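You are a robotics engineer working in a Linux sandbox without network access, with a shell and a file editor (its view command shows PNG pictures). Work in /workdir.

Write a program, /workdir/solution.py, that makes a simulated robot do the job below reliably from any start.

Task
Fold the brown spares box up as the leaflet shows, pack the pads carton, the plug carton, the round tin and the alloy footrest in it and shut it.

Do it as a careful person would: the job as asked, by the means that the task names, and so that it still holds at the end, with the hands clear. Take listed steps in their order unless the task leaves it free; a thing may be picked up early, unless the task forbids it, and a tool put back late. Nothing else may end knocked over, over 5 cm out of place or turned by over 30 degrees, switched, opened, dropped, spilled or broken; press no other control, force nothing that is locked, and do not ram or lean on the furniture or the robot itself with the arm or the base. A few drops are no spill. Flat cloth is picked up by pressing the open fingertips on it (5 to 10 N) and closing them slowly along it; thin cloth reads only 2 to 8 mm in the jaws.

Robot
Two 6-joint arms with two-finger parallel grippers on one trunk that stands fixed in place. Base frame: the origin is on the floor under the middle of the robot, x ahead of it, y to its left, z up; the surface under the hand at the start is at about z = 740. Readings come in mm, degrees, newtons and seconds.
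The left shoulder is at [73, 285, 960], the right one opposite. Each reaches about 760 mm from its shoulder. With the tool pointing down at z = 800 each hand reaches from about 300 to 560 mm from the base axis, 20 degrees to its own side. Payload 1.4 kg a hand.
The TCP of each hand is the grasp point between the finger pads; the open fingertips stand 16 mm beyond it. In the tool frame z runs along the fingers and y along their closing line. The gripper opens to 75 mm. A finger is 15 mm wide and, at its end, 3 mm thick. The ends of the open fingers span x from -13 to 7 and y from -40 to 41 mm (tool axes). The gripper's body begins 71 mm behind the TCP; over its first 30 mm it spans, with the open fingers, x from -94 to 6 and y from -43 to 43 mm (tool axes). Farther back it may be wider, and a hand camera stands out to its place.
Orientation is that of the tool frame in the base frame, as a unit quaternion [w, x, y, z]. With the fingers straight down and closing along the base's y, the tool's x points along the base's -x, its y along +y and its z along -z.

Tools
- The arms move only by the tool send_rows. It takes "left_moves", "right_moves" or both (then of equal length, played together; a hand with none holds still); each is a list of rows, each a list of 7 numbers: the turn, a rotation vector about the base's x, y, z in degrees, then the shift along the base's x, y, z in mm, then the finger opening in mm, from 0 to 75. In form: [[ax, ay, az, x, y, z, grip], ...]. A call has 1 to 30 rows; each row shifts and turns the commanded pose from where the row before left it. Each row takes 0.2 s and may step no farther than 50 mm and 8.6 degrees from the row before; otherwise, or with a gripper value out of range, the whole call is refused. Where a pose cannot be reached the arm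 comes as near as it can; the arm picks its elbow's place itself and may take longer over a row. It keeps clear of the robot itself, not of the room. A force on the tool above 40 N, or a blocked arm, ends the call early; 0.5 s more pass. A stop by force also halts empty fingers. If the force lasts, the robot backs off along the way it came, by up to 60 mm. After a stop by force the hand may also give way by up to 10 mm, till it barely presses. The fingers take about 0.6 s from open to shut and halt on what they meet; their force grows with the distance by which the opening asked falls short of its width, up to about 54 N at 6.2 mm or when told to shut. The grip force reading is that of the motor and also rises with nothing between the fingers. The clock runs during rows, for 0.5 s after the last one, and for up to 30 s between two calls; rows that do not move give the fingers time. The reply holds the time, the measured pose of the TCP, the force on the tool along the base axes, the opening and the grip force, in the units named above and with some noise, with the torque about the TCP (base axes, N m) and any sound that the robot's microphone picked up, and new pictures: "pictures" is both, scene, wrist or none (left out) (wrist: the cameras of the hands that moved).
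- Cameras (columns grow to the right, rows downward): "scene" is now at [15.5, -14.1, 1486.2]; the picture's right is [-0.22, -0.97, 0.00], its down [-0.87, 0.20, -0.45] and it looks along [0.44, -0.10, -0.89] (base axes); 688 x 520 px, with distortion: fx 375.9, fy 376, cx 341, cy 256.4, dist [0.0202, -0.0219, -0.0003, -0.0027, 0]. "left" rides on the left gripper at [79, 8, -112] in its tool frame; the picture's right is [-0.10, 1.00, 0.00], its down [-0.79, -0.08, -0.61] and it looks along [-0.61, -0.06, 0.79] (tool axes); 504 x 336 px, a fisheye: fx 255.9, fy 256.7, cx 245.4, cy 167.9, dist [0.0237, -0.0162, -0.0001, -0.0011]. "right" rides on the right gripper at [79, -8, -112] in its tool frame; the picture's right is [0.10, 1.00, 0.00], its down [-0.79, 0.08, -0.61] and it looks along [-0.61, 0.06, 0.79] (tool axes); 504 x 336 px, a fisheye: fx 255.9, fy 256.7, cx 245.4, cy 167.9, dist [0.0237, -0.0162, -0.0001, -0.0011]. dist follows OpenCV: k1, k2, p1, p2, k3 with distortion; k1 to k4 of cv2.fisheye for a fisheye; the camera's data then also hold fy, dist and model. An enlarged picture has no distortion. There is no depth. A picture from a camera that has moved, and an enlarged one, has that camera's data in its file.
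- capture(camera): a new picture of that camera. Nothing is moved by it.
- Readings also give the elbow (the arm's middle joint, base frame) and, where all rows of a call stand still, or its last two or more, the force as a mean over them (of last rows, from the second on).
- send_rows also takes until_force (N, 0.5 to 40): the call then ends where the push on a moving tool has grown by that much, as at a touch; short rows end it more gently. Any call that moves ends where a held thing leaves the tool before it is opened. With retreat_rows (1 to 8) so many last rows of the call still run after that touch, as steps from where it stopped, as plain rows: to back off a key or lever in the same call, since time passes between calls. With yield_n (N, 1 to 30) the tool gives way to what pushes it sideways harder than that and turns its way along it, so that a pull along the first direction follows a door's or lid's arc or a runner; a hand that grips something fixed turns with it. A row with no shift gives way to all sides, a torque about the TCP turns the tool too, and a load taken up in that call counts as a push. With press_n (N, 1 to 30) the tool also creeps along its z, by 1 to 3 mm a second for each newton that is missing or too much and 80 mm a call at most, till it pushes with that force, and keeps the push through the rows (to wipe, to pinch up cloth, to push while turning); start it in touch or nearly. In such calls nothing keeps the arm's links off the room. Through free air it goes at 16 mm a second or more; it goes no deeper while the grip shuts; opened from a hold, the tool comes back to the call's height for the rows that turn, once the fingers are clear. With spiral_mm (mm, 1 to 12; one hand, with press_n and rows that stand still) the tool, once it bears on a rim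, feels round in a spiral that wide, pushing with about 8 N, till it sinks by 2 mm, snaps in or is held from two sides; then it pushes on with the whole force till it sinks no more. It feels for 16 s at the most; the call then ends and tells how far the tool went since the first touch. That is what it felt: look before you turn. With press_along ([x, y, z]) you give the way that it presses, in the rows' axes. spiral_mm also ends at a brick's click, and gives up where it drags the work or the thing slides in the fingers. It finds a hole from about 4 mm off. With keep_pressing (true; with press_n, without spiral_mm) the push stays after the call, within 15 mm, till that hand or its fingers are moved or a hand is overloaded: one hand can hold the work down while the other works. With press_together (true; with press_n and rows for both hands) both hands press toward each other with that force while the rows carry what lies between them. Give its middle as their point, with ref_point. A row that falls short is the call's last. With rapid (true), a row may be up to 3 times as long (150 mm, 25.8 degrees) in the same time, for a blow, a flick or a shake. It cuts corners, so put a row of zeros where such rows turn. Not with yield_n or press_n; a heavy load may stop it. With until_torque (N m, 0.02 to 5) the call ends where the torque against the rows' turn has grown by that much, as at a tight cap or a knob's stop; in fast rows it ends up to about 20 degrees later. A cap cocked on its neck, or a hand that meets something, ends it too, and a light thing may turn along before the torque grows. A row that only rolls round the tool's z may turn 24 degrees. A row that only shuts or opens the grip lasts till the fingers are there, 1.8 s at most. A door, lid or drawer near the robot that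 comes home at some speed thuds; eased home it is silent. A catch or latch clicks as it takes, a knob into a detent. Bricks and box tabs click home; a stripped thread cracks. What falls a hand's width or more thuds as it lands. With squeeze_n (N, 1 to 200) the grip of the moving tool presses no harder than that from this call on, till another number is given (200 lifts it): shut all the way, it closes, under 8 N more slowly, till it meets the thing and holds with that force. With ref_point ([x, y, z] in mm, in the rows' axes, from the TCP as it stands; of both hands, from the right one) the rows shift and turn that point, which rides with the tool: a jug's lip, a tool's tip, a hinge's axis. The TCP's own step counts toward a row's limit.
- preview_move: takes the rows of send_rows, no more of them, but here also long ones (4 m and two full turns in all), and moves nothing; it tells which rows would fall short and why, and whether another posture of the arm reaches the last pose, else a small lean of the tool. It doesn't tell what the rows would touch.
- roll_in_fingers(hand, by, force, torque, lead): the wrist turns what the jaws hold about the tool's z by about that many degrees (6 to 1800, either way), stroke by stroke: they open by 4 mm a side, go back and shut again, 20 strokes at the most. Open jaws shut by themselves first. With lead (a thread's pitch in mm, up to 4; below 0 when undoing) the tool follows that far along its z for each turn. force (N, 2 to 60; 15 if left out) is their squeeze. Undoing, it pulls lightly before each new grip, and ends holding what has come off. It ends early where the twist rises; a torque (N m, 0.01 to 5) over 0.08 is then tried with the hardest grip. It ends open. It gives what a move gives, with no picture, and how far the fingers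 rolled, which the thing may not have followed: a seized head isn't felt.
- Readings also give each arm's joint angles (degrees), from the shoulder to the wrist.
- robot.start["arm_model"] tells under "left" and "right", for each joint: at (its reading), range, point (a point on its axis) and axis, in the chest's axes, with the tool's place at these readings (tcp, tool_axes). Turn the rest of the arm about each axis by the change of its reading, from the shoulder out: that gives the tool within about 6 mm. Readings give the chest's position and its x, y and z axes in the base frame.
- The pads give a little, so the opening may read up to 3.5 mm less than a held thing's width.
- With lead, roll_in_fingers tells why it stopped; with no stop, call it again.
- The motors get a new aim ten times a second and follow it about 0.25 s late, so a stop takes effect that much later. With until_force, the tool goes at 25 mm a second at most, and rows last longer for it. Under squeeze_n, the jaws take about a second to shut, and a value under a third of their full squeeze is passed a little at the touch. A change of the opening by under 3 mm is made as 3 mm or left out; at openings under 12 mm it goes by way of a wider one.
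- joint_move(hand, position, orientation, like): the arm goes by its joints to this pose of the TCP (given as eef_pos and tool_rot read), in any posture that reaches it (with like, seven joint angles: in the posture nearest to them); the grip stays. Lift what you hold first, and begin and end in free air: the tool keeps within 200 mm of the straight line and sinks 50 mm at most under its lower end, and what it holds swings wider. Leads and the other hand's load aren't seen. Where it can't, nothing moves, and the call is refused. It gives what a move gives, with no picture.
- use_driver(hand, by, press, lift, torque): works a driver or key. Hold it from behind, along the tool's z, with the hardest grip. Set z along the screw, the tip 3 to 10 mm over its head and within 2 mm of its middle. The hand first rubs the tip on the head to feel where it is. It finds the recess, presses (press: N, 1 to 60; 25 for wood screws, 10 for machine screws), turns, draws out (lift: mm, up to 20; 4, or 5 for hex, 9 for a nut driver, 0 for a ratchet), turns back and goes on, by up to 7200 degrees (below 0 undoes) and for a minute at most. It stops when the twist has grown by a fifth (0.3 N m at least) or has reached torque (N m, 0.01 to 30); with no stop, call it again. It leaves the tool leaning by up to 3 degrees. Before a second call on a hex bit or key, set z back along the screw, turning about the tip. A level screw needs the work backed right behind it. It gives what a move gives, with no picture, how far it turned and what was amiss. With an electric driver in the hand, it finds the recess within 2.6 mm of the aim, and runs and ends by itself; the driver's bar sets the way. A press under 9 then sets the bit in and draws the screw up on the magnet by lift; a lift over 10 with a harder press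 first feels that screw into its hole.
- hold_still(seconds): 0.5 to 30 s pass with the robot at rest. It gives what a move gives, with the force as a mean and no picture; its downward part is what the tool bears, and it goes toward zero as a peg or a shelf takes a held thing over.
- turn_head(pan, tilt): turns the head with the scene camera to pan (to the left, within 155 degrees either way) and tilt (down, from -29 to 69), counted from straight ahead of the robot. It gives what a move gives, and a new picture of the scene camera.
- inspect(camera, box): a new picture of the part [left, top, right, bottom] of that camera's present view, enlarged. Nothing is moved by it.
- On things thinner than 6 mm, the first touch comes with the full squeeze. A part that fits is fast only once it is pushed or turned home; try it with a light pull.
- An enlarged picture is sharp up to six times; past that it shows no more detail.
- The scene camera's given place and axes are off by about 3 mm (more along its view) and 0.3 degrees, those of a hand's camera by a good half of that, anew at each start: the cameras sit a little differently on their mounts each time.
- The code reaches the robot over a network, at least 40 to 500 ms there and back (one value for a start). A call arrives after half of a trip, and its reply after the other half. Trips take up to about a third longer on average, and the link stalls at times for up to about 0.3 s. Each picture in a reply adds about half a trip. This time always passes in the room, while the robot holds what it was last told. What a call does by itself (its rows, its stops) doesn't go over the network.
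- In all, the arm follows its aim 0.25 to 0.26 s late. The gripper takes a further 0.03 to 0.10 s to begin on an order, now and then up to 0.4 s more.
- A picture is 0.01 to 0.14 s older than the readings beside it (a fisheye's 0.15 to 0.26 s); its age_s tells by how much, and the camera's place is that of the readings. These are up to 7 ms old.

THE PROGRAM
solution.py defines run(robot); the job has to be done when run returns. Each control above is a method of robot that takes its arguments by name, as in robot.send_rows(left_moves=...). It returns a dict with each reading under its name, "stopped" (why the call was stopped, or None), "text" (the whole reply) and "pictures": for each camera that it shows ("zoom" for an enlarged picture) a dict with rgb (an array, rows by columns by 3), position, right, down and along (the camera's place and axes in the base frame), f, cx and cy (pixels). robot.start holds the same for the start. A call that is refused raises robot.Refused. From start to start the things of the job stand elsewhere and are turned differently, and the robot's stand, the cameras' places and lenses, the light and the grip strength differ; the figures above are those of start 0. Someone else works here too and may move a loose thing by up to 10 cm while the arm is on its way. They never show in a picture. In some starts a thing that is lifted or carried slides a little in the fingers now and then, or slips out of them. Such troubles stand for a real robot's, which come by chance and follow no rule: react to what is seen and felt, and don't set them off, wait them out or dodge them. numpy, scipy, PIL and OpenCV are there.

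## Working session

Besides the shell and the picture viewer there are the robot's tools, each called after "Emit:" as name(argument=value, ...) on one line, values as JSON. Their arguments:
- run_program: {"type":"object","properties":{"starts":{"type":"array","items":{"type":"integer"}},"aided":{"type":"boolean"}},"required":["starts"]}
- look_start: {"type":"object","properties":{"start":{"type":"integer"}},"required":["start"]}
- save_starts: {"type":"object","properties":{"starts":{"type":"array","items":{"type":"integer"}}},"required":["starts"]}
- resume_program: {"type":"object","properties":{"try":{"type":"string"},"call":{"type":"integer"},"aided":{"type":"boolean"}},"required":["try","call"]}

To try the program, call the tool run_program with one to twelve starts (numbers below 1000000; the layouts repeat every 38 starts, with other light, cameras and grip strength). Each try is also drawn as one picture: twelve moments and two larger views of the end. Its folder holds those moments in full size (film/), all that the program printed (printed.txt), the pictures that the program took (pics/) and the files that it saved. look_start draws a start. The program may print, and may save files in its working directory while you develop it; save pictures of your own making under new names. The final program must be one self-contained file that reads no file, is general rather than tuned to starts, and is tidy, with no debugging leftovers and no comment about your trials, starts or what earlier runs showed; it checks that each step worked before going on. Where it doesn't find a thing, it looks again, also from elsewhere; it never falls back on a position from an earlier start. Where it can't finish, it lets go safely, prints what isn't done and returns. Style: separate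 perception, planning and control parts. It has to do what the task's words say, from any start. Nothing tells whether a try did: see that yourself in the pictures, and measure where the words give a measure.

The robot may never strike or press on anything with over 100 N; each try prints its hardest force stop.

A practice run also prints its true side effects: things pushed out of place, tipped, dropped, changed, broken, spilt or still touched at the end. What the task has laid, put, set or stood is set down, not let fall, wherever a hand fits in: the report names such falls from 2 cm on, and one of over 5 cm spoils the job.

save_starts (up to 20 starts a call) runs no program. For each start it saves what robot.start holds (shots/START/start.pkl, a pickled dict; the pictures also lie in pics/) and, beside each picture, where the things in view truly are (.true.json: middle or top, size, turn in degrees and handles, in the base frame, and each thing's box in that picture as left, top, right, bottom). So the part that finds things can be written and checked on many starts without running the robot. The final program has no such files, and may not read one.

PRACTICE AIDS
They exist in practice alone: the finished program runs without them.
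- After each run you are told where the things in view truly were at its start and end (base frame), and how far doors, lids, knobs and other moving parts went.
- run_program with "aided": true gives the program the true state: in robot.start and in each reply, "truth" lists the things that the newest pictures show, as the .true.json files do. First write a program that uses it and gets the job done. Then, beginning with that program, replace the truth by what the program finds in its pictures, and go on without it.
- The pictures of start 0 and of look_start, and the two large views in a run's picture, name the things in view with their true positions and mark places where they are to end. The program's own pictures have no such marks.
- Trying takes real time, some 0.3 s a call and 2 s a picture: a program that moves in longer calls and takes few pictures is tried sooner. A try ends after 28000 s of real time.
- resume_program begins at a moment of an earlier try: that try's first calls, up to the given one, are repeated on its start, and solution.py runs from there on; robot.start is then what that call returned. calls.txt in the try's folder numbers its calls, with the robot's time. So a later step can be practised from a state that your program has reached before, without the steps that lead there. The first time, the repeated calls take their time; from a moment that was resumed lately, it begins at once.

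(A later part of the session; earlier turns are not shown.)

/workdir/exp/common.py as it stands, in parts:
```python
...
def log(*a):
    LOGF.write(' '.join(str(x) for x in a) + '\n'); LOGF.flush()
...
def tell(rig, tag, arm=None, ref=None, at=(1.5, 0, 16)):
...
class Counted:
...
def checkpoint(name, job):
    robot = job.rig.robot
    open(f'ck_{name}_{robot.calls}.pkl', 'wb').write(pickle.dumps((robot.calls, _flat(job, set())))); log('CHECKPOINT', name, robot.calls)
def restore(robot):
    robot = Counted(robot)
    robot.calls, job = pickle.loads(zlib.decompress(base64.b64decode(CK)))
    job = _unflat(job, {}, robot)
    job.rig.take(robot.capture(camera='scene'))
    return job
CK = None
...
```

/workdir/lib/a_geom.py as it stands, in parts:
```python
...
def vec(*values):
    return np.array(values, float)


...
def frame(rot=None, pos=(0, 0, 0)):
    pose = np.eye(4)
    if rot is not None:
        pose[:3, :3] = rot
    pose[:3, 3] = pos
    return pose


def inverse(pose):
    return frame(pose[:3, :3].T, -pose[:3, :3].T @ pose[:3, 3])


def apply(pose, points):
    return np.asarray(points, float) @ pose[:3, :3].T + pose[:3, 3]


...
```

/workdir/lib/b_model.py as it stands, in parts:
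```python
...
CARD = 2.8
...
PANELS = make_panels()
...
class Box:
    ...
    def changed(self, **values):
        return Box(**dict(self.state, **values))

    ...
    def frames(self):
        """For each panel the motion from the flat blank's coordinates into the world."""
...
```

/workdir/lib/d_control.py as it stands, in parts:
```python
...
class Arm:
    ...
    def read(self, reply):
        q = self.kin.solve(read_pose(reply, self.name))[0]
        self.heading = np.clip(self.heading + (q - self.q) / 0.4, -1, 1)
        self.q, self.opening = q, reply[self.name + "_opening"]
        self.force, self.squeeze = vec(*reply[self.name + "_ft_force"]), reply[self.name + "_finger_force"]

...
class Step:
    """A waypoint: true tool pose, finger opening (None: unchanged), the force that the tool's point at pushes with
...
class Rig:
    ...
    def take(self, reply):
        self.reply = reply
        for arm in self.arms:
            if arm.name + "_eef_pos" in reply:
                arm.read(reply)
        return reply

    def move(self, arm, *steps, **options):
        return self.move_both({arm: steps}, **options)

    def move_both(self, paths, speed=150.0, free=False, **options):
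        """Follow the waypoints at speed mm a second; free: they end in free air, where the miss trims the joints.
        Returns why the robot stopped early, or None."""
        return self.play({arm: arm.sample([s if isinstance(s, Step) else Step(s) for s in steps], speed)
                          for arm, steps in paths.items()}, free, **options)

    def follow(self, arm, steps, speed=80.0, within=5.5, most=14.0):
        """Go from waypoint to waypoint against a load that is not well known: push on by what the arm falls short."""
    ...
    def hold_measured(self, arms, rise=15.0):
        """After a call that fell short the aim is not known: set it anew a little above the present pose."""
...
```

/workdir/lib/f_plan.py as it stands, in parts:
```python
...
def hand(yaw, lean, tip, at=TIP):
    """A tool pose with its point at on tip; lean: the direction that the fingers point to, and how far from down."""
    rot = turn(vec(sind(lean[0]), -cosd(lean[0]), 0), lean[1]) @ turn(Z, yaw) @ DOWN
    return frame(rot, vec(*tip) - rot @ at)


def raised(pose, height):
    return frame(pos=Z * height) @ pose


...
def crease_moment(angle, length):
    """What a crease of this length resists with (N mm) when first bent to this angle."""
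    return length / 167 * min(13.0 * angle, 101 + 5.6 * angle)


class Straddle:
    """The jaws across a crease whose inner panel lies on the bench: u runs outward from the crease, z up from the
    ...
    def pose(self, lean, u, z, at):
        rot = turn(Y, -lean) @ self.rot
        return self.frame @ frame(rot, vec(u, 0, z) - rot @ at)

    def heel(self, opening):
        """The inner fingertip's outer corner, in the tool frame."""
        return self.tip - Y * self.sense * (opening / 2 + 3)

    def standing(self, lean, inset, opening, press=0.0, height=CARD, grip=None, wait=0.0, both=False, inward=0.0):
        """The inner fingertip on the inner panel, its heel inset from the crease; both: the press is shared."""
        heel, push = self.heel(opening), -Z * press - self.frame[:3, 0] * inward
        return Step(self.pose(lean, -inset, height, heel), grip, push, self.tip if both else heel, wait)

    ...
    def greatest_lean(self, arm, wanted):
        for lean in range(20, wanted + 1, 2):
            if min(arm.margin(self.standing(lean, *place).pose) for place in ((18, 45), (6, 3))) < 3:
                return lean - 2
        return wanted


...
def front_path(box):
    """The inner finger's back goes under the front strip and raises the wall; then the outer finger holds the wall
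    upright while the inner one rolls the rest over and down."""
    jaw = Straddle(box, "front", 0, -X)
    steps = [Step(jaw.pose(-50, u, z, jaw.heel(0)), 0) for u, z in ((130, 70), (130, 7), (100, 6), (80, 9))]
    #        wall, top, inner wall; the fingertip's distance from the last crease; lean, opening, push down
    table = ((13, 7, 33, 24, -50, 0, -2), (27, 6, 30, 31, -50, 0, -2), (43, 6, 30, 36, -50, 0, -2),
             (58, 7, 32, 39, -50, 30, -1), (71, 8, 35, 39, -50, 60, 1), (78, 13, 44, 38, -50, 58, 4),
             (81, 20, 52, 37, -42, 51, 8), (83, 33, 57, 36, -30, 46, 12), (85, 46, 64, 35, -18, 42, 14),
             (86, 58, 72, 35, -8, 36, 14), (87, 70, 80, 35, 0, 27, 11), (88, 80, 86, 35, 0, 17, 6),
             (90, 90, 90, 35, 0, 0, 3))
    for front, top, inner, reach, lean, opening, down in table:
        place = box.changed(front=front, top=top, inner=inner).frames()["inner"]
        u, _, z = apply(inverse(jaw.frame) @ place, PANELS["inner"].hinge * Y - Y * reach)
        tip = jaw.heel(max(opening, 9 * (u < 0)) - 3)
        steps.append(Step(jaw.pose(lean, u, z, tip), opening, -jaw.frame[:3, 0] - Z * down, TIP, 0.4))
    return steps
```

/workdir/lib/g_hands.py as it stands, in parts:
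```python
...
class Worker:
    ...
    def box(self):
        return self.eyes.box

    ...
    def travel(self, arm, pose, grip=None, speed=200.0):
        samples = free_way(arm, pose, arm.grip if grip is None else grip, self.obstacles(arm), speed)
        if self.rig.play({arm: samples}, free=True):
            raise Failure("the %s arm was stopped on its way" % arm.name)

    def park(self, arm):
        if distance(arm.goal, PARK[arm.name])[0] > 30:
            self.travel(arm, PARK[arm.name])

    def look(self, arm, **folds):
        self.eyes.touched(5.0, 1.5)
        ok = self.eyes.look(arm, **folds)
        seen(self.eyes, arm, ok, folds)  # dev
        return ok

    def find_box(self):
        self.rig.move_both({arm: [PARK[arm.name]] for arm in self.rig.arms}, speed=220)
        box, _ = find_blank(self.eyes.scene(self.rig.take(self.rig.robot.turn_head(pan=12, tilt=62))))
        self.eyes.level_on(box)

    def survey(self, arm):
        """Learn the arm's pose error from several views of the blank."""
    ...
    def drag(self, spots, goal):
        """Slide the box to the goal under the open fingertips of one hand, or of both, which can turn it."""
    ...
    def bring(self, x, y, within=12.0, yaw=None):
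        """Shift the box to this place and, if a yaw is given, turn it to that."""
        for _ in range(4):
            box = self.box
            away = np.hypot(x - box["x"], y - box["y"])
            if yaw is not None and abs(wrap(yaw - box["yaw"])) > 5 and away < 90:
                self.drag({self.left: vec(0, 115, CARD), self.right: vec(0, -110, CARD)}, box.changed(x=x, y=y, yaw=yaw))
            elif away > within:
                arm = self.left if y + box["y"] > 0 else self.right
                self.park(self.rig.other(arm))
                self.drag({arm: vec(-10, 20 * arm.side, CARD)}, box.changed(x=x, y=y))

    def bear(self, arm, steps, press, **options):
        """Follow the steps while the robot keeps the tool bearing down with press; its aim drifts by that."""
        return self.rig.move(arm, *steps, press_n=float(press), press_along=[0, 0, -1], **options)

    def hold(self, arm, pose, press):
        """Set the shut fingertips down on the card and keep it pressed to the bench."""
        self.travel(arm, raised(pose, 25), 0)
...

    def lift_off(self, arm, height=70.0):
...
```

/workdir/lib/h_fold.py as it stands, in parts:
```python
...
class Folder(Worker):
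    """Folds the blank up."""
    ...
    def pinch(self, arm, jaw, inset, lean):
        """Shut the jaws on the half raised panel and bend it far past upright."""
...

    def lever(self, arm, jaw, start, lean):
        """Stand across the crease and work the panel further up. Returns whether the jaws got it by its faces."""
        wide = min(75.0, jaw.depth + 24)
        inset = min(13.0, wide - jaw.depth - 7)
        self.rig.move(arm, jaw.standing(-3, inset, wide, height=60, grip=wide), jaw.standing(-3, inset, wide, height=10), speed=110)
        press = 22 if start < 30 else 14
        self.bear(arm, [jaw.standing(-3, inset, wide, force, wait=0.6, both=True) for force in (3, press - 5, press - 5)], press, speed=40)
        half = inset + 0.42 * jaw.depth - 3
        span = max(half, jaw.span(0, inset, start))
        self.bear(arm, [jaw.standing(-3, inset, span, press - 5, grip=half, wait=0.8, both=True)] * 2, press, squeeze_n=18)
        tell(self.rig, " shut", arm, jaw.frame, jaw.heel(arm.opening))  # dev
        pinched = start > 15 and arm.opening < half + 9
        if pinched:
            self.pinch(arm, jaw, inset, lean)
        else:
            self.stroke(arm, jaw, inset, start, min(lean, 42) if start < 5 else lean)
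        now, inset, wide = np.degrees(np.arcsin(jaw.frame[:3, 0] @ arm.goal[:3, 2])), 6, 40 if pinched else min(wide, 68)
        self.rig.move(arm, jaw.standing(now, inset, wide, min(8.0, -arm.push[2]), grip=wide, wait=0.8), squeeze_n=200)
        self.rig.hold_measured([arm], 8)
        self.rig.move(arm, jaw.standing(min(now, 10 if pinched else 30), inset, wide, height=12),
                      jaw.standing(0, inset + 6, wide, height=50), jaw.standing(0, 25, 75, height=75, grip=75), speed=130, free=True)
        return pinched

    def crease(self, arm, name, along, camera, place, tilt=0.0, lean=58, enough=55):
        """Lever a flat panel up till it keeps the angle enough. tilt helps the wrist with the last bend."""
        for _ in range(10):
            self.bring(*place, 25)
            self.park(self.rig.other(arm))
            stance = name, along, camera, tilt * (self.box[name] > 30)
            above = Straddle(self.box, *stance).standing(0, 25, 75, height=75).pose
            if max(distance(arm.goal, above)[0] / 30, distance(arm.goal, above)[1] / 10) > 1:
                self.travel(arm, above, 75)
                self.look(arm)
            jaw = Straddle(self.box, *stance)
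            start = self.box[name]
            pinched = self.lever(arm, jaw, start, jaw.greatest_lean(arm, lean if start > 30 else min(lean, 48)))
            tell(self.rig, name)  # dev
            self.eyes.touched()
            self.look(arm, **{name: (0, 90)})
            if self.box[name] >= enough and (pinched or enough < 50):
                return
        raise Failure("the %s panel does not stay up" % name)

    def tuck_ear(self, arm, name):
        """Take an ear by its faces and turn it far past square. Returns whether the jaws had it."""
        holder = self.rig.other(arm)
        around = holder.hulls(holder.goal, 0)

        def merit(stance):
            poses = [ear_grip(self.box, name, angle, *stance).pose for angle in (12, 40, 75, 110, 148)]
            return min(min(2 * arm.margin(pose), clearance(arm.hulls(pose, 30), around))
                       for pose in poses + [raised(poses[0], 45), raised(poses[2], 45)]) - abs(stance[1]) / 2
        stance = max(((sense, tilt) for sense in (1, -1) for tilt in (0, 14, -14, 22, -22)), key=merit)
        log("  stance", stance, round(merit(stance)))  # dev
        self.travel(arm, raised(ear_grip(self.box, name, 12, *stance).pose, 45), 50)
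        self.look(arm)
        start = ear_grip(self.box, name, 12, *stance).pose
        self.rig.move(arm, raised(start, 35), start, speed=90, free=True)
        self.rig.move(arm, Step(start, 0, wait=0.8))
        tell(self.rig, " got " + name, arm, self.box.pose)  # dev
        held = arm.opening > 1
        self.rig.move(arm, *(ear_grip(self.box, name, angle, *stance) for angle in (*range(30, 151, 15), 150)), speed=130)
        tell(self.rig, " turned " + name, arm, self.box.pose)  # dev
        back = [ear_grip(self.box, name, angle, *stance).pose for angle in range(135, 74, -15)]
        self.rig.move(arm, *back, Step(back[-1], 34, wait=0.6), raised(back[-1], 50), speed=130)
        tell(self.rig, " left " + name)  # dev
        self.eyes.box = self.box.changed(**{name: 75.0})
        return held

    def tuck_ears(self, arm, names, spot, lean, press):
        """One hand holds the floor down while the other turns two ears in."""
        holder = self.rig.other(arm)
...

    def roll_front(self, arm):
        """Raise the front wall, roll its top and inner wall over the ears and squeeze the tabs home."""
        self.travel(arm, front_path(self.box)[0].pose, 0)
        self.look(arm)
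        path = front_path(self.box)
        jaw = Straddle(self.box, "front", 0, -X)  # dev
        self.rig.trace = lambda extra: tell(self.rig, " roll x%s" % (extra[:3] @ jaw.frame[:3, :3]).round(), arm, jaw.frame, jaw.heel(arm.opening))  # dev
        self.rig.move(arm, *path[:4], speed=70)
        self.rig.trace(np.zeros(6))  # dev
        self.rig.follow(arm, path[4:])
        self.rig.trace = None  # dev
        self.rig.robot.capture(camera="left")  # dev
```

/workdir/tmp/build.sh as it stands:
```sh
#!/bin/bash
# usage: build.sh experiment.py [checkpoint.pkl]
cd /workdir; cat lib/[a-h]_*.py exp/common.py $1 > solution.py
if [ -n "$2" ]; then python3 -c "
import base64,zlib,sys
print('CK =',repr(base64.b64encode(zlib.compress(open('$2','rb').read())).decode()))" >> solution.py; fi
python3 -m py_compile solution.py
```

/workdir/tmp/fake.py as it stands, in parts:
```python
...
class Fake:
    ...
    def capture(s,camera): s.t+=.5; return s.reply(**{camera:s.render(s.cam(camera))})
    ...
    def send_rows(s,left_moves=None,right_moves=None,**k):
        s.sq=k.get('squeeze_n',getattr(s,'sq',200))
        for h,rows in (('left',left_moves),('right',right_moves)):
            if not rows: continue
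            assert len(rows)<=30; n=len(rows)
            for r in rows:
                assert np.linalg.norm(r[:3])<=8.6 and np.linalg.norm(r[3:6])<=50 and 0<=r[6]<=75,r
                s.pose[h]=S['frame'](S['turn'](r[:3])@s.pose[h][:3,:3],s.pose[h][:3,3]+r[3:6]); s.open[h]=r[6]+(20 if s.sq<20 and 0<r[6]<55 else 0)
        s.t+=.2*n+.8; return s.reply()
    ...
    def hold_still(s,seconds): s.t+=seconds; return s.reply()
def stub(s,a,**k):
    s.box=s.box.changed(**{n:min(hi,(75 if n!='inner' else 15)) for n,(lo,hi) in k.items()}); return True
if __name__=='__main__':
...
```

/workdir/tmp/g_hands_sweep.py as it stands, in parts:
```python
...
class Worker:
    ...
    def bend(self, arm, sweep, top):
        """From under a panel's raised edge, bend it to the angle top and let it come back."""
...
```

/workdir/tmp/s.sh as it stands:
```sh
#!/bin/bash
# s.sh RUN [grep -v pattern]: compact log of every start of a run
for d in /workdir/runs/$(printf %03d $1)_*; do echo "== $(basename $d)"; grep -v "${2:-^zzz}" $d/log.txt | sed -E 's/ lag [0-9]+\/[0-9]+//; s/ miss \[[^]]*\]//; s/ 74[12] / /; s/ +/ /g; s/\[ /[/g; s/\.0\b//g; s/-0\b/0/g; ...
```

```bash
cd /workdir && python3 - <<'EOF'
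p='lib/f_plan.py'; s=open(p).read()
s=s.replace("min(13.0 * angle, 101 + 5.6 * angle)","min(13.0 * angle, 250.0)")
a=s.index('    steps = [Step(jaw.pose(-50, u, z, jaw.heel(0)), 0)'); b=s.index('    for front, top, inner, reach')
s=s[:a]+'''    steps = [Step(jaw.pose(-47, u, z, jaw.heel(0)), 0) for u, z in ((122, 70), (122, 17), (95, 15), (80, 17))]
    #        wall, top, inner wall; the fingertip's distance from the last crease; lean, opening, push down
    table = ((13, 6, 57, 22, -48, 0, -2), (28, 6, 59, 27, -50, 0, -2), (43, 7, 60, 32, -50, 30, -1),
             (57, 7, 62, 35, -50, 58, 0), (68, 8, 66, 36, -50, 55, 2), (75, 11, 73, 36, -44, 48, 4),
             (80, 17, 80, 35, -32, 44, 6), (83, 32, 82, 35, -19, 41, 8), (85, 50, 83, 35, -9, 36, 9),
             (86, 66, 85, 35, 0, 28, 8), (87, 80, 86, 35, 0, 19, 6), (90, 90, 90, 35, 0, 0, 3))
'''+s[b:]
s+='''

def lid_touch(box, back, lid, reach, lean, push=1.2):
    """The shut fingertips on the outside of the lid, reach from its crease, or of the flap if the lid ends before."""
    jaw, name = Straddle(box, "back", 0, -X), "lid" if reach < PANELS["lid"].depth else "flap"
    place = box.changed(back=back, lid=lid, flap=box["flap"] + 8).frames()[name]
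    u, _, z = apply(inverse(jaw.frame) @ place, (PANELS["lid"].hinge + Y * reach) * Y)
    return Step(jaw.pose(lean, u, z, jaw.heel(0)), 0, place[:3, 2] * push)
'''
open(p,'w').write(s)

p='lib/h_fold.py'; s=open(p).read()
s=s.replace("def lever(self, arm, jaw, start, lean):","def lever(self, arm, jaw, start, lean, bend):")
s=s.replace("            self.pinch(arm, jaw, inset, lean)\n","            self.pinch(arm, jaw, inset, min(lean, bend))\n")
s=s.replace('''tilt=0.0, lean=58, enough=55):
        """Lever a flat panel up till it keeps the angle enough. tilt helps the wrist with the last bend."""''','''tilt=0.0, bend=58):
        """Lever a flat panel up till the jaws can take it, and bend it that far past upright.
        tilt helps the wrist with that last bend."""''')
s=s.replace("jaw.greatest_lean(arm, lean if start > 30 else min(lean, 48)))","jaw.greatest_lean(arm, 58 if start > 30 and bend > 20 else 48), bend)")
s=s.replace("            if self.box[name] >= enough and (pinched or enough < 50):\n","            if pinched and self.box[name] >= (55 if bend > 20 else 25):\n")
a=s.index('    def tuck_ear(self')
s=s[:a]+'''    def flatten(self, arm, name, along, camera):
        """With one fingertip standing on the lid, the other lays a raised wing over flat, so that it keeps square."""
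        jaw = Straddle(self.box, name, along, camera)
        self.rig.move(arm, jaw.standing(0, 42, 75, height=65, grip=75), jaw.standing(0, 42, 75, height=22),
                      jaw.standing(0, 57, 75, height=10), speed=100)
        self.bear(arm, [jaw.standing(3, 57, 75, force, wait=0.6) for force in (3, 9, 9)], 14, speed=40)
        tell(self.rig, " stand", arm, jaw.frame, jaw.heel(arm.opening))  # dev
        path = ((14, 72), (25, 65), (33, 52), (30, 39), (18, 31), (8, 27), (2, 26), (2, 26))
        self.bear(arm, [jaw.standing(lean, 57, gap, 9, grip=gap, wait=0.6) for lean, gap in path], 14, speed=90)
        tell(self.rig, " flat", arm, jaw.frame, jaw.heel(arm.opening))  # dev
        self.rig.hold_measured([arm], 8)
        self.rig.move(arm, jaw.standing(10, 57, 40, height=25, grip=40), jaw.standing(5, 55, 72, height=40, grip=72),
                      jaw.standing(0, 45, 75, height=75, grip=75), speed=120, free=True)
        self.eyes.box = self.box.changed(**{name: 88.0})
        tell(self.rig, name)  # dev

'''+s[a:]
s=s.replace('''        self.rig.robot.capture(camera="left")  # dev
''','''        self.rig.move(arm, Step(arm.goal, 0, arm.push, wait=1.0))
        tell(self.rig, " squeezed", arm, jaw.frame, jaw.heel(arm.opening))  # dev
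        end = path[-1].pose
        self.rig.move(arm, Step(end, 35, wait=0.8), raised(end, 70), speed=100)
        tell(self.rig, "front")  # dev
        self.eyes.box = self.box.changed(front=90.0, top=90.0, inner=90.0, near=88.0, far=88.0, near_front=90.0, far_front=90.0)

    def raise_back(self, arm):
        """Lift the lid by its flap till the back wall stands upright, and let it down again as far as it springs."""
        def start(out, up):
            return frame(pos=self.box.pose[:3, 1] * out + Z * up) @ lid_touch(self.box, 0, 0, 178, -48).pose
        self.travel(arm, start(45, 60), 0)
        self.look(arm)
        rows = ((0, 0, 178), (12, 6, 175), (28, 9, 172), (45, 10, 165), (62, 10, 150), (78, 10, 140), (92, 12, 135), (92, 24, 135))
        path = [lid_touch(self.box, *row, -48) for row in rows]
        self.rig.move(arm, start(45, 0), *path[:3], speed=90)
        tell(self.rig, " lifted", arm)  # dev
        self.rig.move(arm, *path[3:], speed=110)
        tell(self.rig, " upright", arm)  # dev
        self.rig.move(arm, *path[-2:2:-1], lid_touch(self.box, 28, 0, 165, -48, 0), lid_touch(self.box, 22, 0, 235, -48, 0), speed=130)
        tell(self.rig, "back")  # dev
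        self.eyes.box = self.box.changed(back=40.0, lid=2.0)

    def shut_lid(self):
        """The left hand brings the lid down; the right steadies the box and then steers the flap inside the front wall."""
        left, right = self.left, self.right
        front = Straddle(self.box, "front", 0, -X)
        self.hold(right, front.pose(-60, -9, 56, front.heel(0)), 15)
        self.travel(left, lid_touch(self.box, 22, 0, 235, -48).pose, 0)
        rows = ((24, 0, 155, -48), (45, 5, 150, -48), (62, 8, 145, -48), (78, 10, 140, -48), (92, 12, 135, -48),
                (92, 30, 125, -45), (92, 48, 110, -36))
        self.rig.move(left, *(lid_touch(self.box, *row) for row in rows), speed=110)
        tell(self.rig, " half", left)  # dev
        self.rig.hold_measured([right], 8)
        self.rig.move(right, front.pose(-50, 50, 70, front.heel(0)), front.pose(-15, 55, 63, front.heel(0)), speed=130)
        self.rig.follow(left, [lid_touch(self.box, 92, 58, 102, -30), lid_touch(self.box, 91, 68, 95, -25)])
        tell(self.rig, " low", left)  # dev
        self.rig.robot.capture(camera="right")  # dev
        for u in (20, 0, -14):
            self.rig.follow(right, [Step(front.pose(-15, u, 63, front.heel(0)), 0, -front.frame[:3, 0] * 3)])
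            tell(self.rig, " flap", right, front.frame, front.heel(0))  # dev
        self.rig.move_both({left: [lid_touch(self.box, 90, 82, 95, -25, 5)],
                            right: [Step(front.pose(-15, -9, 62, front.heel(0)), 0, -front.frame[:3, 0] * 3)]}, speed=40)
        tell(self.rig, " in", left)  # dev
        self.rig.move(right, front.pose(-15, 40, 70, front.heel(0)))
        self.rig.move(left, lid_touch(self.box, 90, 91, 95, -25, 12), lid_touch(self.box, 90, 91, 95, -25, 12), speed=40)
        tell(self.rig, " home", left)  # dev
        self.rig.move(left, lid_touch(self.box, 90, 90, 95, -25, 0), raised(lid_touch(self.box, 90, 90, 95, -25).pose, 70), speed=70)
        self.eyes.box = self.box.changed(back=90.0, lid=90.0, flap=90.0, near_back=90.0, far_back=90.0)
        tell(self.rig, "shut")  # dev
''')
open(p,'w').write(s)

p='lib/g_hands.py'; s=open(p).read()
s=s.replace('''                self.drag({self.left: vec(0, 115, CARD), self.right: vec(0, -110, CARD)}, box.changed(x=x, y=y, yaw=yaw))''','''                middle = Y * 105 * (box["front"] > 45) + Z * CARD
                self.drag({self.left: middle + Y * 115, self.right: middle - Y * 110}, box.changed(x=x, y=y, yaw=yaw))''')
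open(p,'w').write(s)
EOF
cat > exp/e15.py <<'EOF'
def run(robot):
    job = restore(robot) if CK else Folder(Counted(robot))
    L, R = job.left, job.right
    def stage(n): 
        if getattr(job, 'stage', 0) < n <= LAST_STAGE: job.stage = n; return True
    if stage(1):
        job.find_box(); job.survey(L); job.bring(385, 105); job.park(L); job.survey(R); job.bring(378, 110, yaw=6); checkpoint('placed', job)
    if stage(2):
        job.crease(L, 'far', 35, Y, (372, 110)); job.crease(L, 'near', 30, Y, (395, 110), 20); checkpoint('sides', job)
    if stage(3):
        job.crease(L, 'inner', 0, -X, (365, 165), 0, 0); checkpoint('inner', job)
    if stage(4):
        job.bring(375, 0, yaw=2)
        job.tuck_ears(L, ('near_back', 'far_back'), (-10, -105), 25, 20); job.lift_off(R)
        job.tuck_ears(R, ('far_front', 'near_front'), (-10, 112), 25, 20); job.lift_off(L); checkpoint('ears', job)
    if stage(5):
        job.travel(R, front_path(job.box)[0].pose, 0); job.hold(L, job.box.pose @ hand(0, (-90, 20), (-20, 42, CARD)), 20); job.roll_front(R); job.lift_off(L); checkpoint('front', job)
    if stage(6):
        job.crease(L, 'far_wing', 235, Y, (375, -90)); job.flatten(L, 'far_wing', 235, Y)
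        job.crease(L, 'near_wing', 235, Y, (395, -90), 20); job.flatten(L, 'near_wing', 235, Y)
        job.crease(L, 'flap', 0, -X, (390, -90), 0, 0); checkpoint('wings', job)
    if stage(7):
        job.hold(R, job.box.pose @ hand(0, (90, 25), (-20, -20, CARD)), 15); job.raise_back(L); job.lift_off(R); checkpoint('back', job)
    if stage(8):
        job.shut_lid(); job.park(L); job.park(R); job.rig.take(job.rig.robot.hold_still(seconds=3)); job.rig.take(job.rig.robot.capture(camera='scene')); tell(job.rig, 'end')
LAST_STAGE = 8
EOF
sed -i "s/(75 if n!='inner' else 15)/(75 if n not in ('inner','flap') else 42)/; s/(20 if s.sq<20 and 0<r\[6\]<55 else 0)/(20 if s.sq<20 and 0<r[6]<55 and s.calls%3==0 else 0)/" tmp/fake.py
tmp/build.sh exp/e15.py && time python3 tmp/fake.py 29;  grep "lever\|bent\|stance" /tmp/dry/log.txt | cut -c1-30 | tr '\n' ' '
```

```text
dry run ended: t 640 calls 253 pics 4
[75.8] lever 42 52 l g 52.218  [93.7] lever 58 22 l g 6.64833 [114.6] bent 58 l g 0.0 gF 5 t [134.9] lever 42 52 l g 32.218 [154.2] lever 54 22 l g 6.8219 [174.9] bent 54 l g 0.0 gF 5 t [206.6] lever 42 50 l g 31.378 [225.5] bent 0 l g 0.0 gF 5 ti   stance (-1, -14) 7   stance (1, 14) 32   stance (1, 14) 25   stance (-1, 0) 35 [416.9] lever 42 44 l g 28.731 [437.2] bent 58 l g 0.0 gF 5 t [471.4] lever 42 44 l g 28.731 [490.9] lever 58 18 l g 3.0304 [511.6] bent 58 l g 0.0 gF 5 t [547.6] lever 42 43 l g 28.183 [566.5] bent 0 l g 0.0 gF 5 ti 
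real	0m12.527s
user	0m12.387s
sys	0m0.152s
```

Emit:
run_program(starts=[29,23,15], aided=true)

```text
start 29: the program crashed; ended at 869 s after 421 calls; force stops 1, the hardest at 40 N; side effects: none; picture: runs/047_start29/film.png
truly, at the start (base frame, mm): brown spares box middle [438.0, 161.0, 741.0], turned -4.0 degrees; pads carton middle [418.0, -280.0, 750.0], turned -76.0 degrees; brown spares box inside top [438.0, 162.0, 743.0], turned -4.0 degrees; plug carton middle [616.0, -212.0, 750.0], turned -139.0 degrees; round tin middle [504.0, -158.0, 750.0], turned 74.0 degrees; alloy footrest middle [291.0, -259.0, 750.0], turned 166.0 degrees; brown spares box left front ear middle [313.0, 57.0, 741.0], turned to -0.0 degrees (shut 90.0, open 0.0); brown spares box left side middle [320.0, 169.0, 741.0], turned to 0.0 degrees (shut 90.0, open 0.0); brown spares box front wall middle [430.0, 48.0, 741.0], turned to -0.0 degrees (shut 90.0, open 0.0); brown spares box wall top middle [428.0, 18.0, 741.0], turned to -0.0 degrees (shut 90.0, open 0.0); brown spares box inner wall middle [426.0, -12.0, 741.0], turned to -0.0 degrees (shut 90.0, open 0.0); brown spares box left back ear middle [328.0, 281.0, 741.0], turned to 0.0 degrees (shut 90.0, open 0.0); brown spares box back wall middle [446.0, 274.0, 741.0], turned to -0.0 degrees (shut 90.0, open 0.0); brown spares box right front ear middle [548.0, 40.0, 741.0], turned to -0.0 degrees (shut 90.0, open 0.0); brown spares box right side middle [556.0, 152.0, 741.0], turned to 0.0 degrees (shut 90.0, open 0.0); brown spares box right back ear middle [564.0, 265.0, 741.0], turned to 0.0 degrees (shut 90.0, open 0.0)
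truly, at the end (base frame, mm): brown spares box middle [379.0, -90.0, 742.0], turned 1.0 degrees; pads carton middle [419.0, -290.0, 750.0], turned -82.0 degrees; brown spares box inside top [379.0, -88.0, 743.0], turned 1.0 degrees; plug carton middle [616.0, -212.0, 750.0], turned -139.0 degrees; round tin middle [505.0, -158.0, 750.0], turned 74.0 degrees; alloy footrest middle [291.0, -259.0, 750.0], turned 166.0 degrees; brown spares box left lid wing middle [267.0, 132.0, 747.0], turned to 14.1 degrees (shut 90.0, open 0.0); brown spares box lid middle [374.0, 131.0, 741.0], turned to 0.0 degrees (shut 90.0, open 0.0); brown spares box lid flap middle [371.0, 235.0, 742.0], turned to 0.6 degrees (shut 90.0, open 0.0); brown spares box left back ear middle [302.0, -2.0, 777.0], turned to 77.4 degrees (shut 90.0, open 0.0); brown spares box back wall middle [376.0, 23.0, 742.0], turned to -0.0 degrees (shut 90.0, open 0.0); brown spares box right lid wing middle [466.0, 137.0, 761.0], turned to 74.1 degrees (shut 90.0, open 0.0); brown spares box right back ear middle [450.0, 6.0, 775.0], turned to 67.3 degrees (shut 90.0, open 0.0); brown spares box left side middle [278.0, -93.0, 766.0], turned to 68.3 degrees (shut 90.0, open 0.0); brown spares box right side middle [478.0, -88.0, 767.0], turned to 73.5 degrees (shut 90.0, open 0.0); brown spares box left front ear middle [307.0, -182.0, 777.0], turned to 77.4 degrees (shut 90.0, open 0.0)
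truly, parts that move: brown spares box left front ear turns from 90 (shut) to 0 (open) degrees: -0 at the start, -0.4 to 150.5 on the way, 77.4 at the end; brown spares box left side turns from 90 (shut) to 0 (open) degrees: 0 at the start, 0 to 129.8 on the way, 68.3 at the end; brown spares box front wall turns from 90 (shut) to 0 (open) degrees: -0 at the start, -0.6 to 10.1 on the way, 1.6 at the end; brown spares box wall top turns from 90 (shut) to 0 (open) degrees: -0 at the start, -0.8 to 9.1 on the way, 1.1 at the end; brown spares box inner wall turns from 90 (shut) to 0 (open) degrees: -0 at the start, -0.1 to 124.9 on the way, 65.4 at the end; brown spares box left back ear turns from 90 (shut) to 0 (open) degrees: 0 at the start, 0 to 150.5 on the way, 77.4 at the end; brown spares box back wall turns from 90 (shut) to 0 (open) degrees: -0 at the start, -0.6 to 0.5 on the way, -0 at the end; brown spares box right front ear turns from 90 (shut) to 0 (open) degrees: -0 at the start, -10.3 to 150 on the way, 77.1 at the end
Traceback (most recent call last):
  File "solution.py", line 1482, in run
    job.crease(L, 'near_wing', 235, Y, (395, -90), 20); job.flatten(L, 'near_wing', 235, Y)
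    ~~~~~~~~~~^^^^^^^^^^^^^^^^^^^^^^^^^^^^^^^^^^^^^^^^
  File "solution.py", line 1268, in crease
    raise Failure("the %s panel does not stay up" % name)
<run_path>.Failure: the near_wing panel does not stay up

start 23: the program ran to its end; ended at 1175 s after 483 calls; force stops 3, the hardest at 40 N; side effects: none; picture: runs/047_start23/film.png
truly, at the start (base frame, mm): brown spares box middle [452.0, 61.0, 741.0], turned -5.0 degrees; pads carton middle [259.0, -254.0, 750.0], turned 86.0 degrees; brown spares box inside top [452.0, 62.0, 743.0], turned -5.0 degrees; plug carton middle [587.0, -304.0, 750.0], turned -89.0 degrees; round tin middle [416.0, -264.0, 750.0], turned -146.0 degrees; alloy footrest middle [343.0, -297.0, 750.0], turned -91.0 degrees; brown spares box left front ear middle [325.0, -42.0, 741.0], turned to -0.0 degrees (shut 90.0, open 0.0); brown spares box left side middle [334.0, 70.0, 741.0], turned to 0.0 degrees (shut 90.0, open 0.0); brown spares box front wall middle [443.0, -52.0, 741.0], turned to -0.0 degrees (shut 90.0, open 0.0); brown spares box wall top middle [440.0, -82.0, 741.0], turned to -0.0 degrees (shut 90.0, open 0.0); brown spares box left back ear middle [344.0, 182.0, 741.0], turned to 0.0 degrees (shut 90.0, open 0.0); brown spares box inner wall middle [438.0, -111.0, 741.0], turned to -0.0 degrees (shut 90.0, open 0.0); brown spares box back wall middle [461.0, 173.0, 741.0], turned to -0.0 degrees (shut 90.0, open 0.0); brown spares box right front ear middle [560.0, -61.0, 741.0], turned to -0.0 degrees (shut 90.0, open 0.0); brown spares box right side middle [570.0, 51.0, 741.0], turned to 0.0 degrees (shut 90.0, open 0.0); brown spares box left lid wing middle [363.0, 293.0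, 741.0], turned to 0.0 degrees (shut 90.0, open 0.0)
truly, at the end (base frame, mm): brown spares box middle [406.0, -95.0, 741.0], turned 2.0 degrees; pads carton middle [259.0, -254.0, 750.0], turned 86.0 degrees; brown spares box inside top [406.0, -93.0, 743.0], turned 2.0 degrees; plug carton middle [587.0, -304.0, 750.0], turned -89.0 degrees; round tin middle [422.0, -282.0, 750.0], turned -150.0 degrees; alloy footrest middle [345.0, -311.0, 750.0], turned -90.0 degrees; brown spares box inner wall middle [412.0, -257.0, 762.0], turned to 53.2 degrees (shut 90.0, open 0.0); brown spares box left front ear middle [304.0, -188.0, 778.0], turned to 78.0 degrees (shut 90.0, open 0.0); brown spares box wall top middle [411.0, -238.0, 742.0], turned to -1.1 degrees (shut 90.0, open 0.0); brown spares box front wall middle [410.0, -208.0, 742.0], turned to 0.2 degrees (shut 90.0, open 0.0); brown spares box right front ear middle [491.0, -181.0, 779.0], turned to 78.1 degrees (shut 90.0, open 0.0)
truly, parts that move: brown spares box left front ear turns from 90 (shut) to 0 (open) degrees: -0 at the start, -0 to 151 on the way, 78 at the end; brown spares box left side turns from 90 (shut) to 0 (open) degrees: 0 at the start, 0 to 129.4 on the way, 22.3 at the end; brown spares box front wall turns from 90 (shut) to 0 (open) degrees: -0 at the start, -1.7 to 12.1 on the way, 0.2 at the end; brown spares box wall top turns from 90 (shut) to 0 (open) degrees: -0 at the start, -3.2 to 9.9 on the way, -1.1 at the end; brown spares box left back ear turns from 90 (shut) to 0 (open) degrees: 0 at the start, -2.6 to 0.3 on the way, -0.8 at the end; brown spares box inner wall turns from 90 (shut) to 0 (open) degrees: -0 at the start, -0.1 to 132.7 on the way, 53.2 at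 the end; brown spares box back wall turns from 90 (shut) to 0 (open) degrees: -0 at the start, -0.4 to 36.7 on the way, 12 at the end; brown spares box right front ear turns from 90 (shut) to 0 (open) degrees: -0 at the start, -0 to 150 on the way, 78.1 at the end

start 15: the program crashed; ended at 751 s after 362 calls; force stops 7, the hardest at 40 N; side effects: none; picture: runs/047_start15/film.png
truly, at the start (base frame, mm): brown spares box middle [415.0, 91.0, 741.0], turned -2.0 degrees; pads carton middle [313.0, -242.0, 750.0], turned 144.0 degrees; brown spares box inside top [415.0, 92.0, 743.0], turned -2.0 degrees; plug carton middle [372.0, -407.0, 750.0], turned 125.0 degrees; round tin middle [613.0, -305.0, 750.0], turned -178.0 degrees; alloy footrest middle [423.0, -274.0, 750.0], turned 144.0 degrees; brown spares box left front ear middle [294.0, -19.0, 741.0], turned to -0.0 degrees (shut 90.0, open 0.0); brown spares box left side middle [297.0, 94.0, 741.0], turned to 0.0 degrees (shut 90.0, open 0.0); brown spares box front wall middle [412.0, -23.0, 741.0], turned to -0.0 degrees (shut 90.0, open 0.0); brown spares box wall top middle [411.0, -52.0, 741.0], turned to -0.0 degrees (shut 90.0, open 0.0); brown spares box inner wall middle [410.0, -82.0, 741.0], turned to -0.0 degrees (shut 90.0, open 0.0); brown spares box left back ear middle [300.0, 206.0, 741.0], turned to 0.0 degrees (shut 90.0, open 0.0); brown spares box back wall middle [418.0, 204.0, 741.0], turned to -0.0 degrees (shut 90.0, open 0.0); brown spares box right front ear middle [530.0, -25.0, 741.0], turned to -0.0 degrees (shut 90.0, open 0.0); brown spares box right side middle [533.0, 87.0, 741.0], turned to 0.0 degrees (shut 90.0, open 0.0); brown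 spares box left lid wing middle [313.0, 318.0, 741.0], turned to 0.0 degrees (shut 90.0, open 0.0)
truly, at the end (base frame, mm): brown spares box middle [361.0, -78.0, 742.0], turned -4.0 degrees; pads carton middle [315.0, -268.0, 750.0], turned 163.0 degrees; brown spares box inside top [361.0, -76.0, 743.0], turned -4.0 degrees; plug carton middle [372.0, -407.0, 750.0], turned 125.0 degrees; round tin middle [613.0, -305.0, 750.0], turned -178.0 degrees; alloy footrest middle [423.0, -275.0, 750.0], turned 145.0 degrees; brown spares box left lid wing middle [278.0, 153.0, 759.0], turned to 57.1 degrees (shut 90.0, open 0.0); brown spares box lid middle [376.0, 143.0, 741.0], turned to 0.1 degrees (shut 90.0, open 0.0); brown spares box left back ear middle [293.0, 17.0, 777.0], turned to 77.3 degrees (shut 90.0, open 0.0); brown spares box lid flap middle [383.0, 246.0, 742.0], turned to 0.4 degrees (shut 90.0, open 0.0); brown spares box back wall middle [369.0, 35.0, 742.0], turned to -0.1 degrees (shut 90.0, open 0.0); brown spares box right lid wing middle [468.0, 140.0, 762.0], turned to 77.5 degrees (shut 90.0, open 0.0); brown spares box right back ear middle [440.0, 10.0, 775.0], turned to 71.5 degrees (shut 90.0, open 0.0); brown spares box left side middle [260.0, -71.0, 766.0], turned to 68.2 degrees (shut 90.0, open 0.0); brown spares box right side middle [460.0, -84.0, 767.0], turned to 73.4 degrees (shut 90.0, open 0.0); brown spares box left front ear middle [281.0, -162.0, 777.0], turned to 77.2 degrees (shut 90.0, open 0.0)
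truly, parts that move: brown spares box left front ear turns from 90 (shut) to 0 (open) degrees: -0 at the start, -1.2 to 150.1 on the way, 77.2 at the end; brown spares box left side turns from 90 (shut) to 0 (open) degrees: 0 at the start, 0 to 130.4 on the way, 68.2 at the end; brown spares box front wall turns from 90 (shut) to 0 (open) degrees: -0 at the start, -0.5 to 11.2 on the way, 1.5 at the end; brown spares box wall top turns from 90 (shut) to 0 (open) degrees: -0 at the start, -1 to 9.5 on the way, 1.1 at the end; brown spares box inner wall turns from 90 (shut) to 0 (open) degrees: -0 at the start, -0.1 to 127.4 on the way, 67.2 at the end; brown spares box left back ear turns from 90 (shut) to 0 (open) degrees: 0 at the start, 0 to 150.3 on the way, 77.3 at the end; brown spares box back wall turns from 90 (shut) to 0 (open) degrees: -0 at the start, -0.7 to 0.3 on the way, -0.1 at the end; brown spares box right front ear turns from 90 (shut) to 0 (open) degrees: -0 at the start, -11.4 to 150.4 on the way, 77.5 at the end
Traceback (most recent call last):
  File "solution.py", line 1482, in run
    job.crease(L, 'near_wing', 235, Y, (395, -90), 20); job.flatten(L, 'near_wing', 235, Y)
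    ~~~~~~~~~~^^^^^^^^^^^^^^^^^^^^^^^^^^^^^^^^^^^^^^^^
  File "solution.py", line 1268, in crease
    raise Failure("the %s panel does not stay up" % name)
<run_path>.Failure: the near_wing panel does not stay up
```

```bash
cd /workdir && ls -d runs/04[7-9]* && for d in runs/04[7-9]*; do echo $d; grep CHECK $d/log.txt | tr '\n' ' '; tail -1 $d/printed.txt; done; tmp/s.sh 47 "look . True.*[0-9] $\| drag\| shut\| pinch\| got\| turned\|stance" | sed -E 's/ (rot|off) \[[^]]*\]//g; s/ F \[[^]]*\]//; s/ gF [0-9]+//' | sed -n '/CHECKPOINT sides/,$p' | head -120
```

```text
runs/047_start15
runs/047_start23
runs/047_start29
runs/047_start15
CHECKPOINT placed 33 CHECKPOINT sides 112 CHECKPOINT inner 146 CHECKPOINT ears 194 CHECKPOINT front 224 <run_path>.Failure: the near_wing panel does not stay up
runs/047_start23
CHECKPOINT placed 33 CHECKPOINT sides 153 CHECKPOINT inner 187 CHECKPOINT ears 237 CHECKPOINT front 267 CHECKPOINT wings 442 CHECKPOINT back 452 runs/047_start29
CHECKPOINT placed 47 CHECKPOINT sides 142 CHECKPOINT inner 184 CHECKPOINT ears 233 CHECKPOINT front 263 <run_path>.Failure: the near_wing panel does not stay up
CHECKPOINT sides 112
[253] lever 42 50 l g 47 tip [-2 1 -5] | inner=43 top=5 
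[258.4] inner | (359 165 0 0) inner=18 top=0 
 look l True n 129 sup 1.00 box 364 163 0.5 inner 16(18)
[270.1] lever 48 47 l g 41.6 tip [1 0 -3] | inner=76 
[275.7] inner | (359 165 1 0) inner=37 
 look l True n 130 sup 1.00 box 365 162 0.7 inner 36(37)
[289.3] bent 0 l g 2.1 tip [-3 1 -4]
[293.7] inner | (358 163 1 0) inner=48 top=0 
 look l True n 127 sup 1.00 box 362 159 0.6 inner 47(48)
CHECKPOINT inner 146
[327.4] hold r g 0 tip [-16 -100 0]
[347] left near_back | near_back=78 near=69 
[366.9] left far_back | far_back=78 far=74 
[377.5] hold l g 0 tip [-11 112 -3] | far=0 
[396.9] left far_front | far_front=76 far=75 
[416.8] left near_front | near_front=78 near=70 far_front=76 
CHECKPOINT ears 194
[427.6] hold l g 0 tip [-25 41 -3] | far_back=72 far=74 
[431.7] roll x[0 0 0] r g 0 tip [80 0 16]
[432.9] roll x[0 0 0] r g 0 tip [66 1 36] | inner=59 top=4 front=11 
[434.1] roll x[-1 -2 0] r g 0 tip [51 2 63] | inner=82 top=8 
[435.4] roll x[-1 -3 -2] r g 30.1 tip [33 1 76] | inner=86 front=7 
[436.7] roll x[-2 -2 -2] r g 58.1 tip [16 1 77] | inner=87 front=4 
[437.8] roll x[-2 -1 -2] r g 58.2 tip [16 0 77]
[438.8] roll x[-3 1 -2] r g 58.2 tip [16 0 77]
[440] roll x[-3 2 -2] r g 55.3 tip [-6 0 78] | inner=127 front=7 top=10 
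[441.2] roll x[-3 0 -2] r g 48.5 tip [-28 -7 73] | inner=110 far_front=78 top=4 front=0 
[442.5] roll x[0 -2 0] r g 48.5 tip [-26 -7 75] | inner=107 
[443.5] roll x[2 -5 2] r g 48.5 tip [-24 -6 76] | inner=103 
[445.1] roll x[3 -8 2] r g 44.4 tip [-24 4 59] | inner=67 top=0 
[446.1] roll x[3 -8 3] r g 44.4 tip [-25 4 62]
[447.5] roll x[4 -8 4] r g 41.4 tip [-29 -3 47]
[449.5] roll x[3 -4 5] r g 35.4 tip [-29 0 36]
[450.7] roll x[4 -5 6] r g 28.4 tip [-26 1 30]
[451.8] roll x[3 -2 6] r g 19.4 tip [-19 3 26]
[452.8] roll x[2 -1 6] r g 0 tip [-9 3 26]
[453.8] roll x[2 -1 4] r g 0 tip [-9 4 25]
[454.9] roll x[2 -1 3] r g 0 tip [-7 1 22]
[456.7] squeezed r g 0 tip [-6 1 22]
[459.2] front
CHECKPOINT front 224
 look r False n 49 sup 0.30 box 379 -88 0.3 
[494.5] lever 42 44 l g 41.2 tip [1 6 -2] | far_wing=48 
[500] far_wing | far_wing=20 
 look l True n 120 sup 0.88 box 376 -71 -1.9 far_wing 5(20)
[512] lever 42 43 l g 37 tip [4 3 0] | (377 -67 -2 0) far_wing=69 
[517.3] far_wing | far_wing=34 
 look l True n 135 sup 0.99 box 378 -70 -1.5 far_wing 30(34)
[529.8] lever 58 35 l g 23.1 tip [1 2 -1] | far_wing=117 
[535.8] far_wing | (367 -64 -2 0) far_wing=60 
 look l True n 120 sup 0.91 box 369 -68 -2.3 far_wing 58(60)
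[550.9] bent 58 l g 3.4 tip [-5 -3 -2] | (355 -65 -5 0) far_wing=143 
[557.7] far_wing | (356 -62 -4 0) far_wing=67 
 look l True n 117 sup 0.91 box 361 -65 -4.2 far_wing 64(67)
[563.3] stand l g 74.6 tip [-54 0 -3]
[569] flat l g 26.5 tip [-30 -1 -3] | (358 -63 -4 0) far_wing=101 
[571.9] far_wing | (350 -62 -1 0) far_wing=78 
 look r False n 28 sup 0.55 box 400 -95 -4.2 
[604.6] lever 38 44 l g 29.5 tip [-1 1 -4] | near_wing=8 
[609.8] near_wing
 look l False n 92 sup 0.66 box 385 -84 -3.2 near_wing 0(8)
[620.5] lever 38 44 l g 41.2 tip [0 -1 -4] | near_wing=46 
[625.6] near_wing | near_wing=19 
 look l False n 91 sup 0.64 box 385 -84 -3.2 near_wing 0(19)
[635.7] lever 38 44 l g 30.6 tip [4 0 -2] | near_wing=15 
[640.9] near_wing
 look l False n 92 sup 0.64 box 385 -84 -3.2 near_wing 0(14)
[651.5] lever 38 44 l g 40 tip [0 0 -4] | near_wing=58 
[656.7] near_wing | near_wing=26 
 look l False n 91 sup 0.64 box 385 -84 -3.2 near_wing 0(26)
[667.6] lever 38 44 l g 33.7 tip [1 1 -2] | near_wing=73 
[672.8] near_wing | (376 -84 -4 0) near_wing=35 
 look l False n 95 sup 0.67 box 385 -84 -3.2 near_wing 0(35)
[682.8] lever 38 44 l g 30.1 tip [1 1 1] | near_wing=76 
[687.9] near_wing | near_wing=37 
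 look l False n 103 sup 0.70 box 385 -84 -3.2 near_wing 0(37)
[699.5] lever 38 44 l g 27.4 tip [-4 0 -4] | near_wing=95 
[704.6] near_wing | near_wing=48 
 look l False n 95 sup 0.67 box 385 -84 -3.2 near_wing 0(48)
[714.1] lever 38 44 l g 28.1 tip [11 -4 -1] | (365 -79 -4 0) near_wing=82 STOP row 14 (left hand): the held thing left the tool 
[719.1] near_wing | (367 -79 -4 0) near_wing=48 
 look l False n 90 sup 0.65 box 385 -84 -3.2 near_wing 0(48)
[729.9] lever 38 44 l g 28.1 tip [-6 0 -4] | near_wing=106 
[735.1] near_wing | near_wing=53 
 look l False n 90 sup 0.65 box 385 -84 -3.2 near_wing 0(53)
[745.9] lever 38 44 l g 28.8 tip [-7 0 -4] | near_wing=110 
[751.1] near_wing | near_wing=57 
 look l False n 91 sup 0.66 box 385 -84 -3.2 near_wing 0(57)
== 047_start23
CHECKPOINT placed 33
[97.6] lever 42 52 l g 34.2 tip [2 1 3] | (389 113 3 0) far=9 
[104] far | (385 114 3 0) 
 look l True n 133 sup 0.96 box 380 111 2.7 far 0(9)
[117.3] lever 42 52 l g 48.7 tip [0 0 3] | far=55 
[123.8] far | far=25 
 look l True n 139 sup 0.93 box 379 111 2.5 far 0(25)
[137.1] lever 42 52 l g 42.6 tip [4 -2 3] | far=75 
[143.5] far | (388 115 2 0) far=37 
 look l True n 140 sup 0.97 box 379 111 2.2 far 29(37)
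[162] bent 48 l g 3.1 tip [-4 -5 2] | (387 113 0 1) far=132 
[168.7] far | (378 115 0 0) far=71 
 look l True n 107 sup 0.86 box 373 113 0.4 far 67(71)
[186.3] lever 42 52 l g 32.8 tip [1 0 1] | (372 115 0 0) near=3 
[192.8] near | (375 116 0 0) 
 look l True n 150 sup 1.00 box 369 117 0.2 near 4(3)
[223] lever 40 52 l g 34 tip [-1 -1 1] | (390 111 0 0) near=5 
[229.5] near
 look l True n 147 sup 1.00 box 385 112 0.6 near 5(5)
[242.7] lever 42 52 l g 34 tip [2 0 1]
[249.2] near | (387 112 1 0) 
 look l True n 147 sup 1.00 box 382 113 1.1 near 5(6)
[262.5] lever 42 52 l g 31.1 tip [0 0 1] | near=8 
[268.9] near | (385 113 1 0) 
 look l True n 145 sup 1.00 box 379 114 1 near 6(7)
[282.3] lever 42 52 l g 48.9 tip [-2 1 1] | near=53 
[288.9] near | (382 113 1 0) near=22 
 look l True n 147 sup 1.00 box 377 115 1.1 near 21(22)
[302.3] lever 44 48 l g 40.1 tip [-2 -1 5] | near=75 
[308.7] near | (380 113 1 0) near=36 
```

```bash
cd /workdir && cat > tmp/c.sh <<'EOF'
#!/bin/bash
# c.sh RUNDIR from to [grep -v]: compact slice of one log
grep -v "${4:-^zzz}" /workdir/runs/$1/log.txt | sed -n "/$2/,/$3/p" | sed -E 's/ lag [0-9]+\/[0-9]+//; s/ miss \[[^]]*\]//; s/ 74[12] / /; s/ +/ /g; s/\[ /[/g; s/\.0\b//g; s/-0\b/0/g; s/ \| *$//; s/ rot \[[^]]*\]//' | cut -c1-170
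EOF
chmod +x tmp/c.sh; tmp/c.sh 047_start23 '^.17[0-9]' 'left far_back' ' drag\|stance' | sed -E 's/ F \[[^]]*\]//' | head -48; grep -h "stand\| flat \|\] [a-z]*_wing" runs/047_start29/log.txt runs/047_start23/log.txt | grep -A2 stand | sed -E 's/ +/ /g' | cut -c1-170
```

```text
[669.5] stand l g 75.0 gF 0 tip [-54 -0 -0] off [ 3 -0 -3] rot [ 1 -1 0] F [ 1 0 17] lag 16/2 | 
[675.2] flat l g 28.3 gF 6 tip [-34 -1 -1] off [24 -1 -3] rot [ 1 -5 -0] F [-3 0 16] lag 41/8 | far_wing=101 
[678.1] far_wing | (360 -82 742 1 0) far_wing=74 
--
[786.3] stand l g 75.0 gF 0 tip [-54 3 3] off [ 4 3 -0] rot [ 1 -1 0] F [ 1 -1 17] lag 19/1 | 
[788.8] flat l g 60.9 gF 0 tip [-47 3 6] off [0 0 0] rot [0 0 0] F [-4 2 1] lag 0/0 | far_wing=86 STOP row 7 (left hand): F 40 N 
[792.5] far_wing | (375 -79 742 4 0) far_wing=76 
--
[971.7] stand l g 74.3 gF 0 tip [-57 1 3] off [-1 1 1] rot [ 2 -0 -0] F [-4 -3 17] lag 20/5 | 
[977.8] flat l g 27.3 gF 5 tip [-45 0 3] off [13 0 1] rot [0 2 1] F [ 1 -2 18] lag 13/2 | near_wing=96 
[981.4] near_wing | (389 -87 741 3 0) near_wing=72 
```

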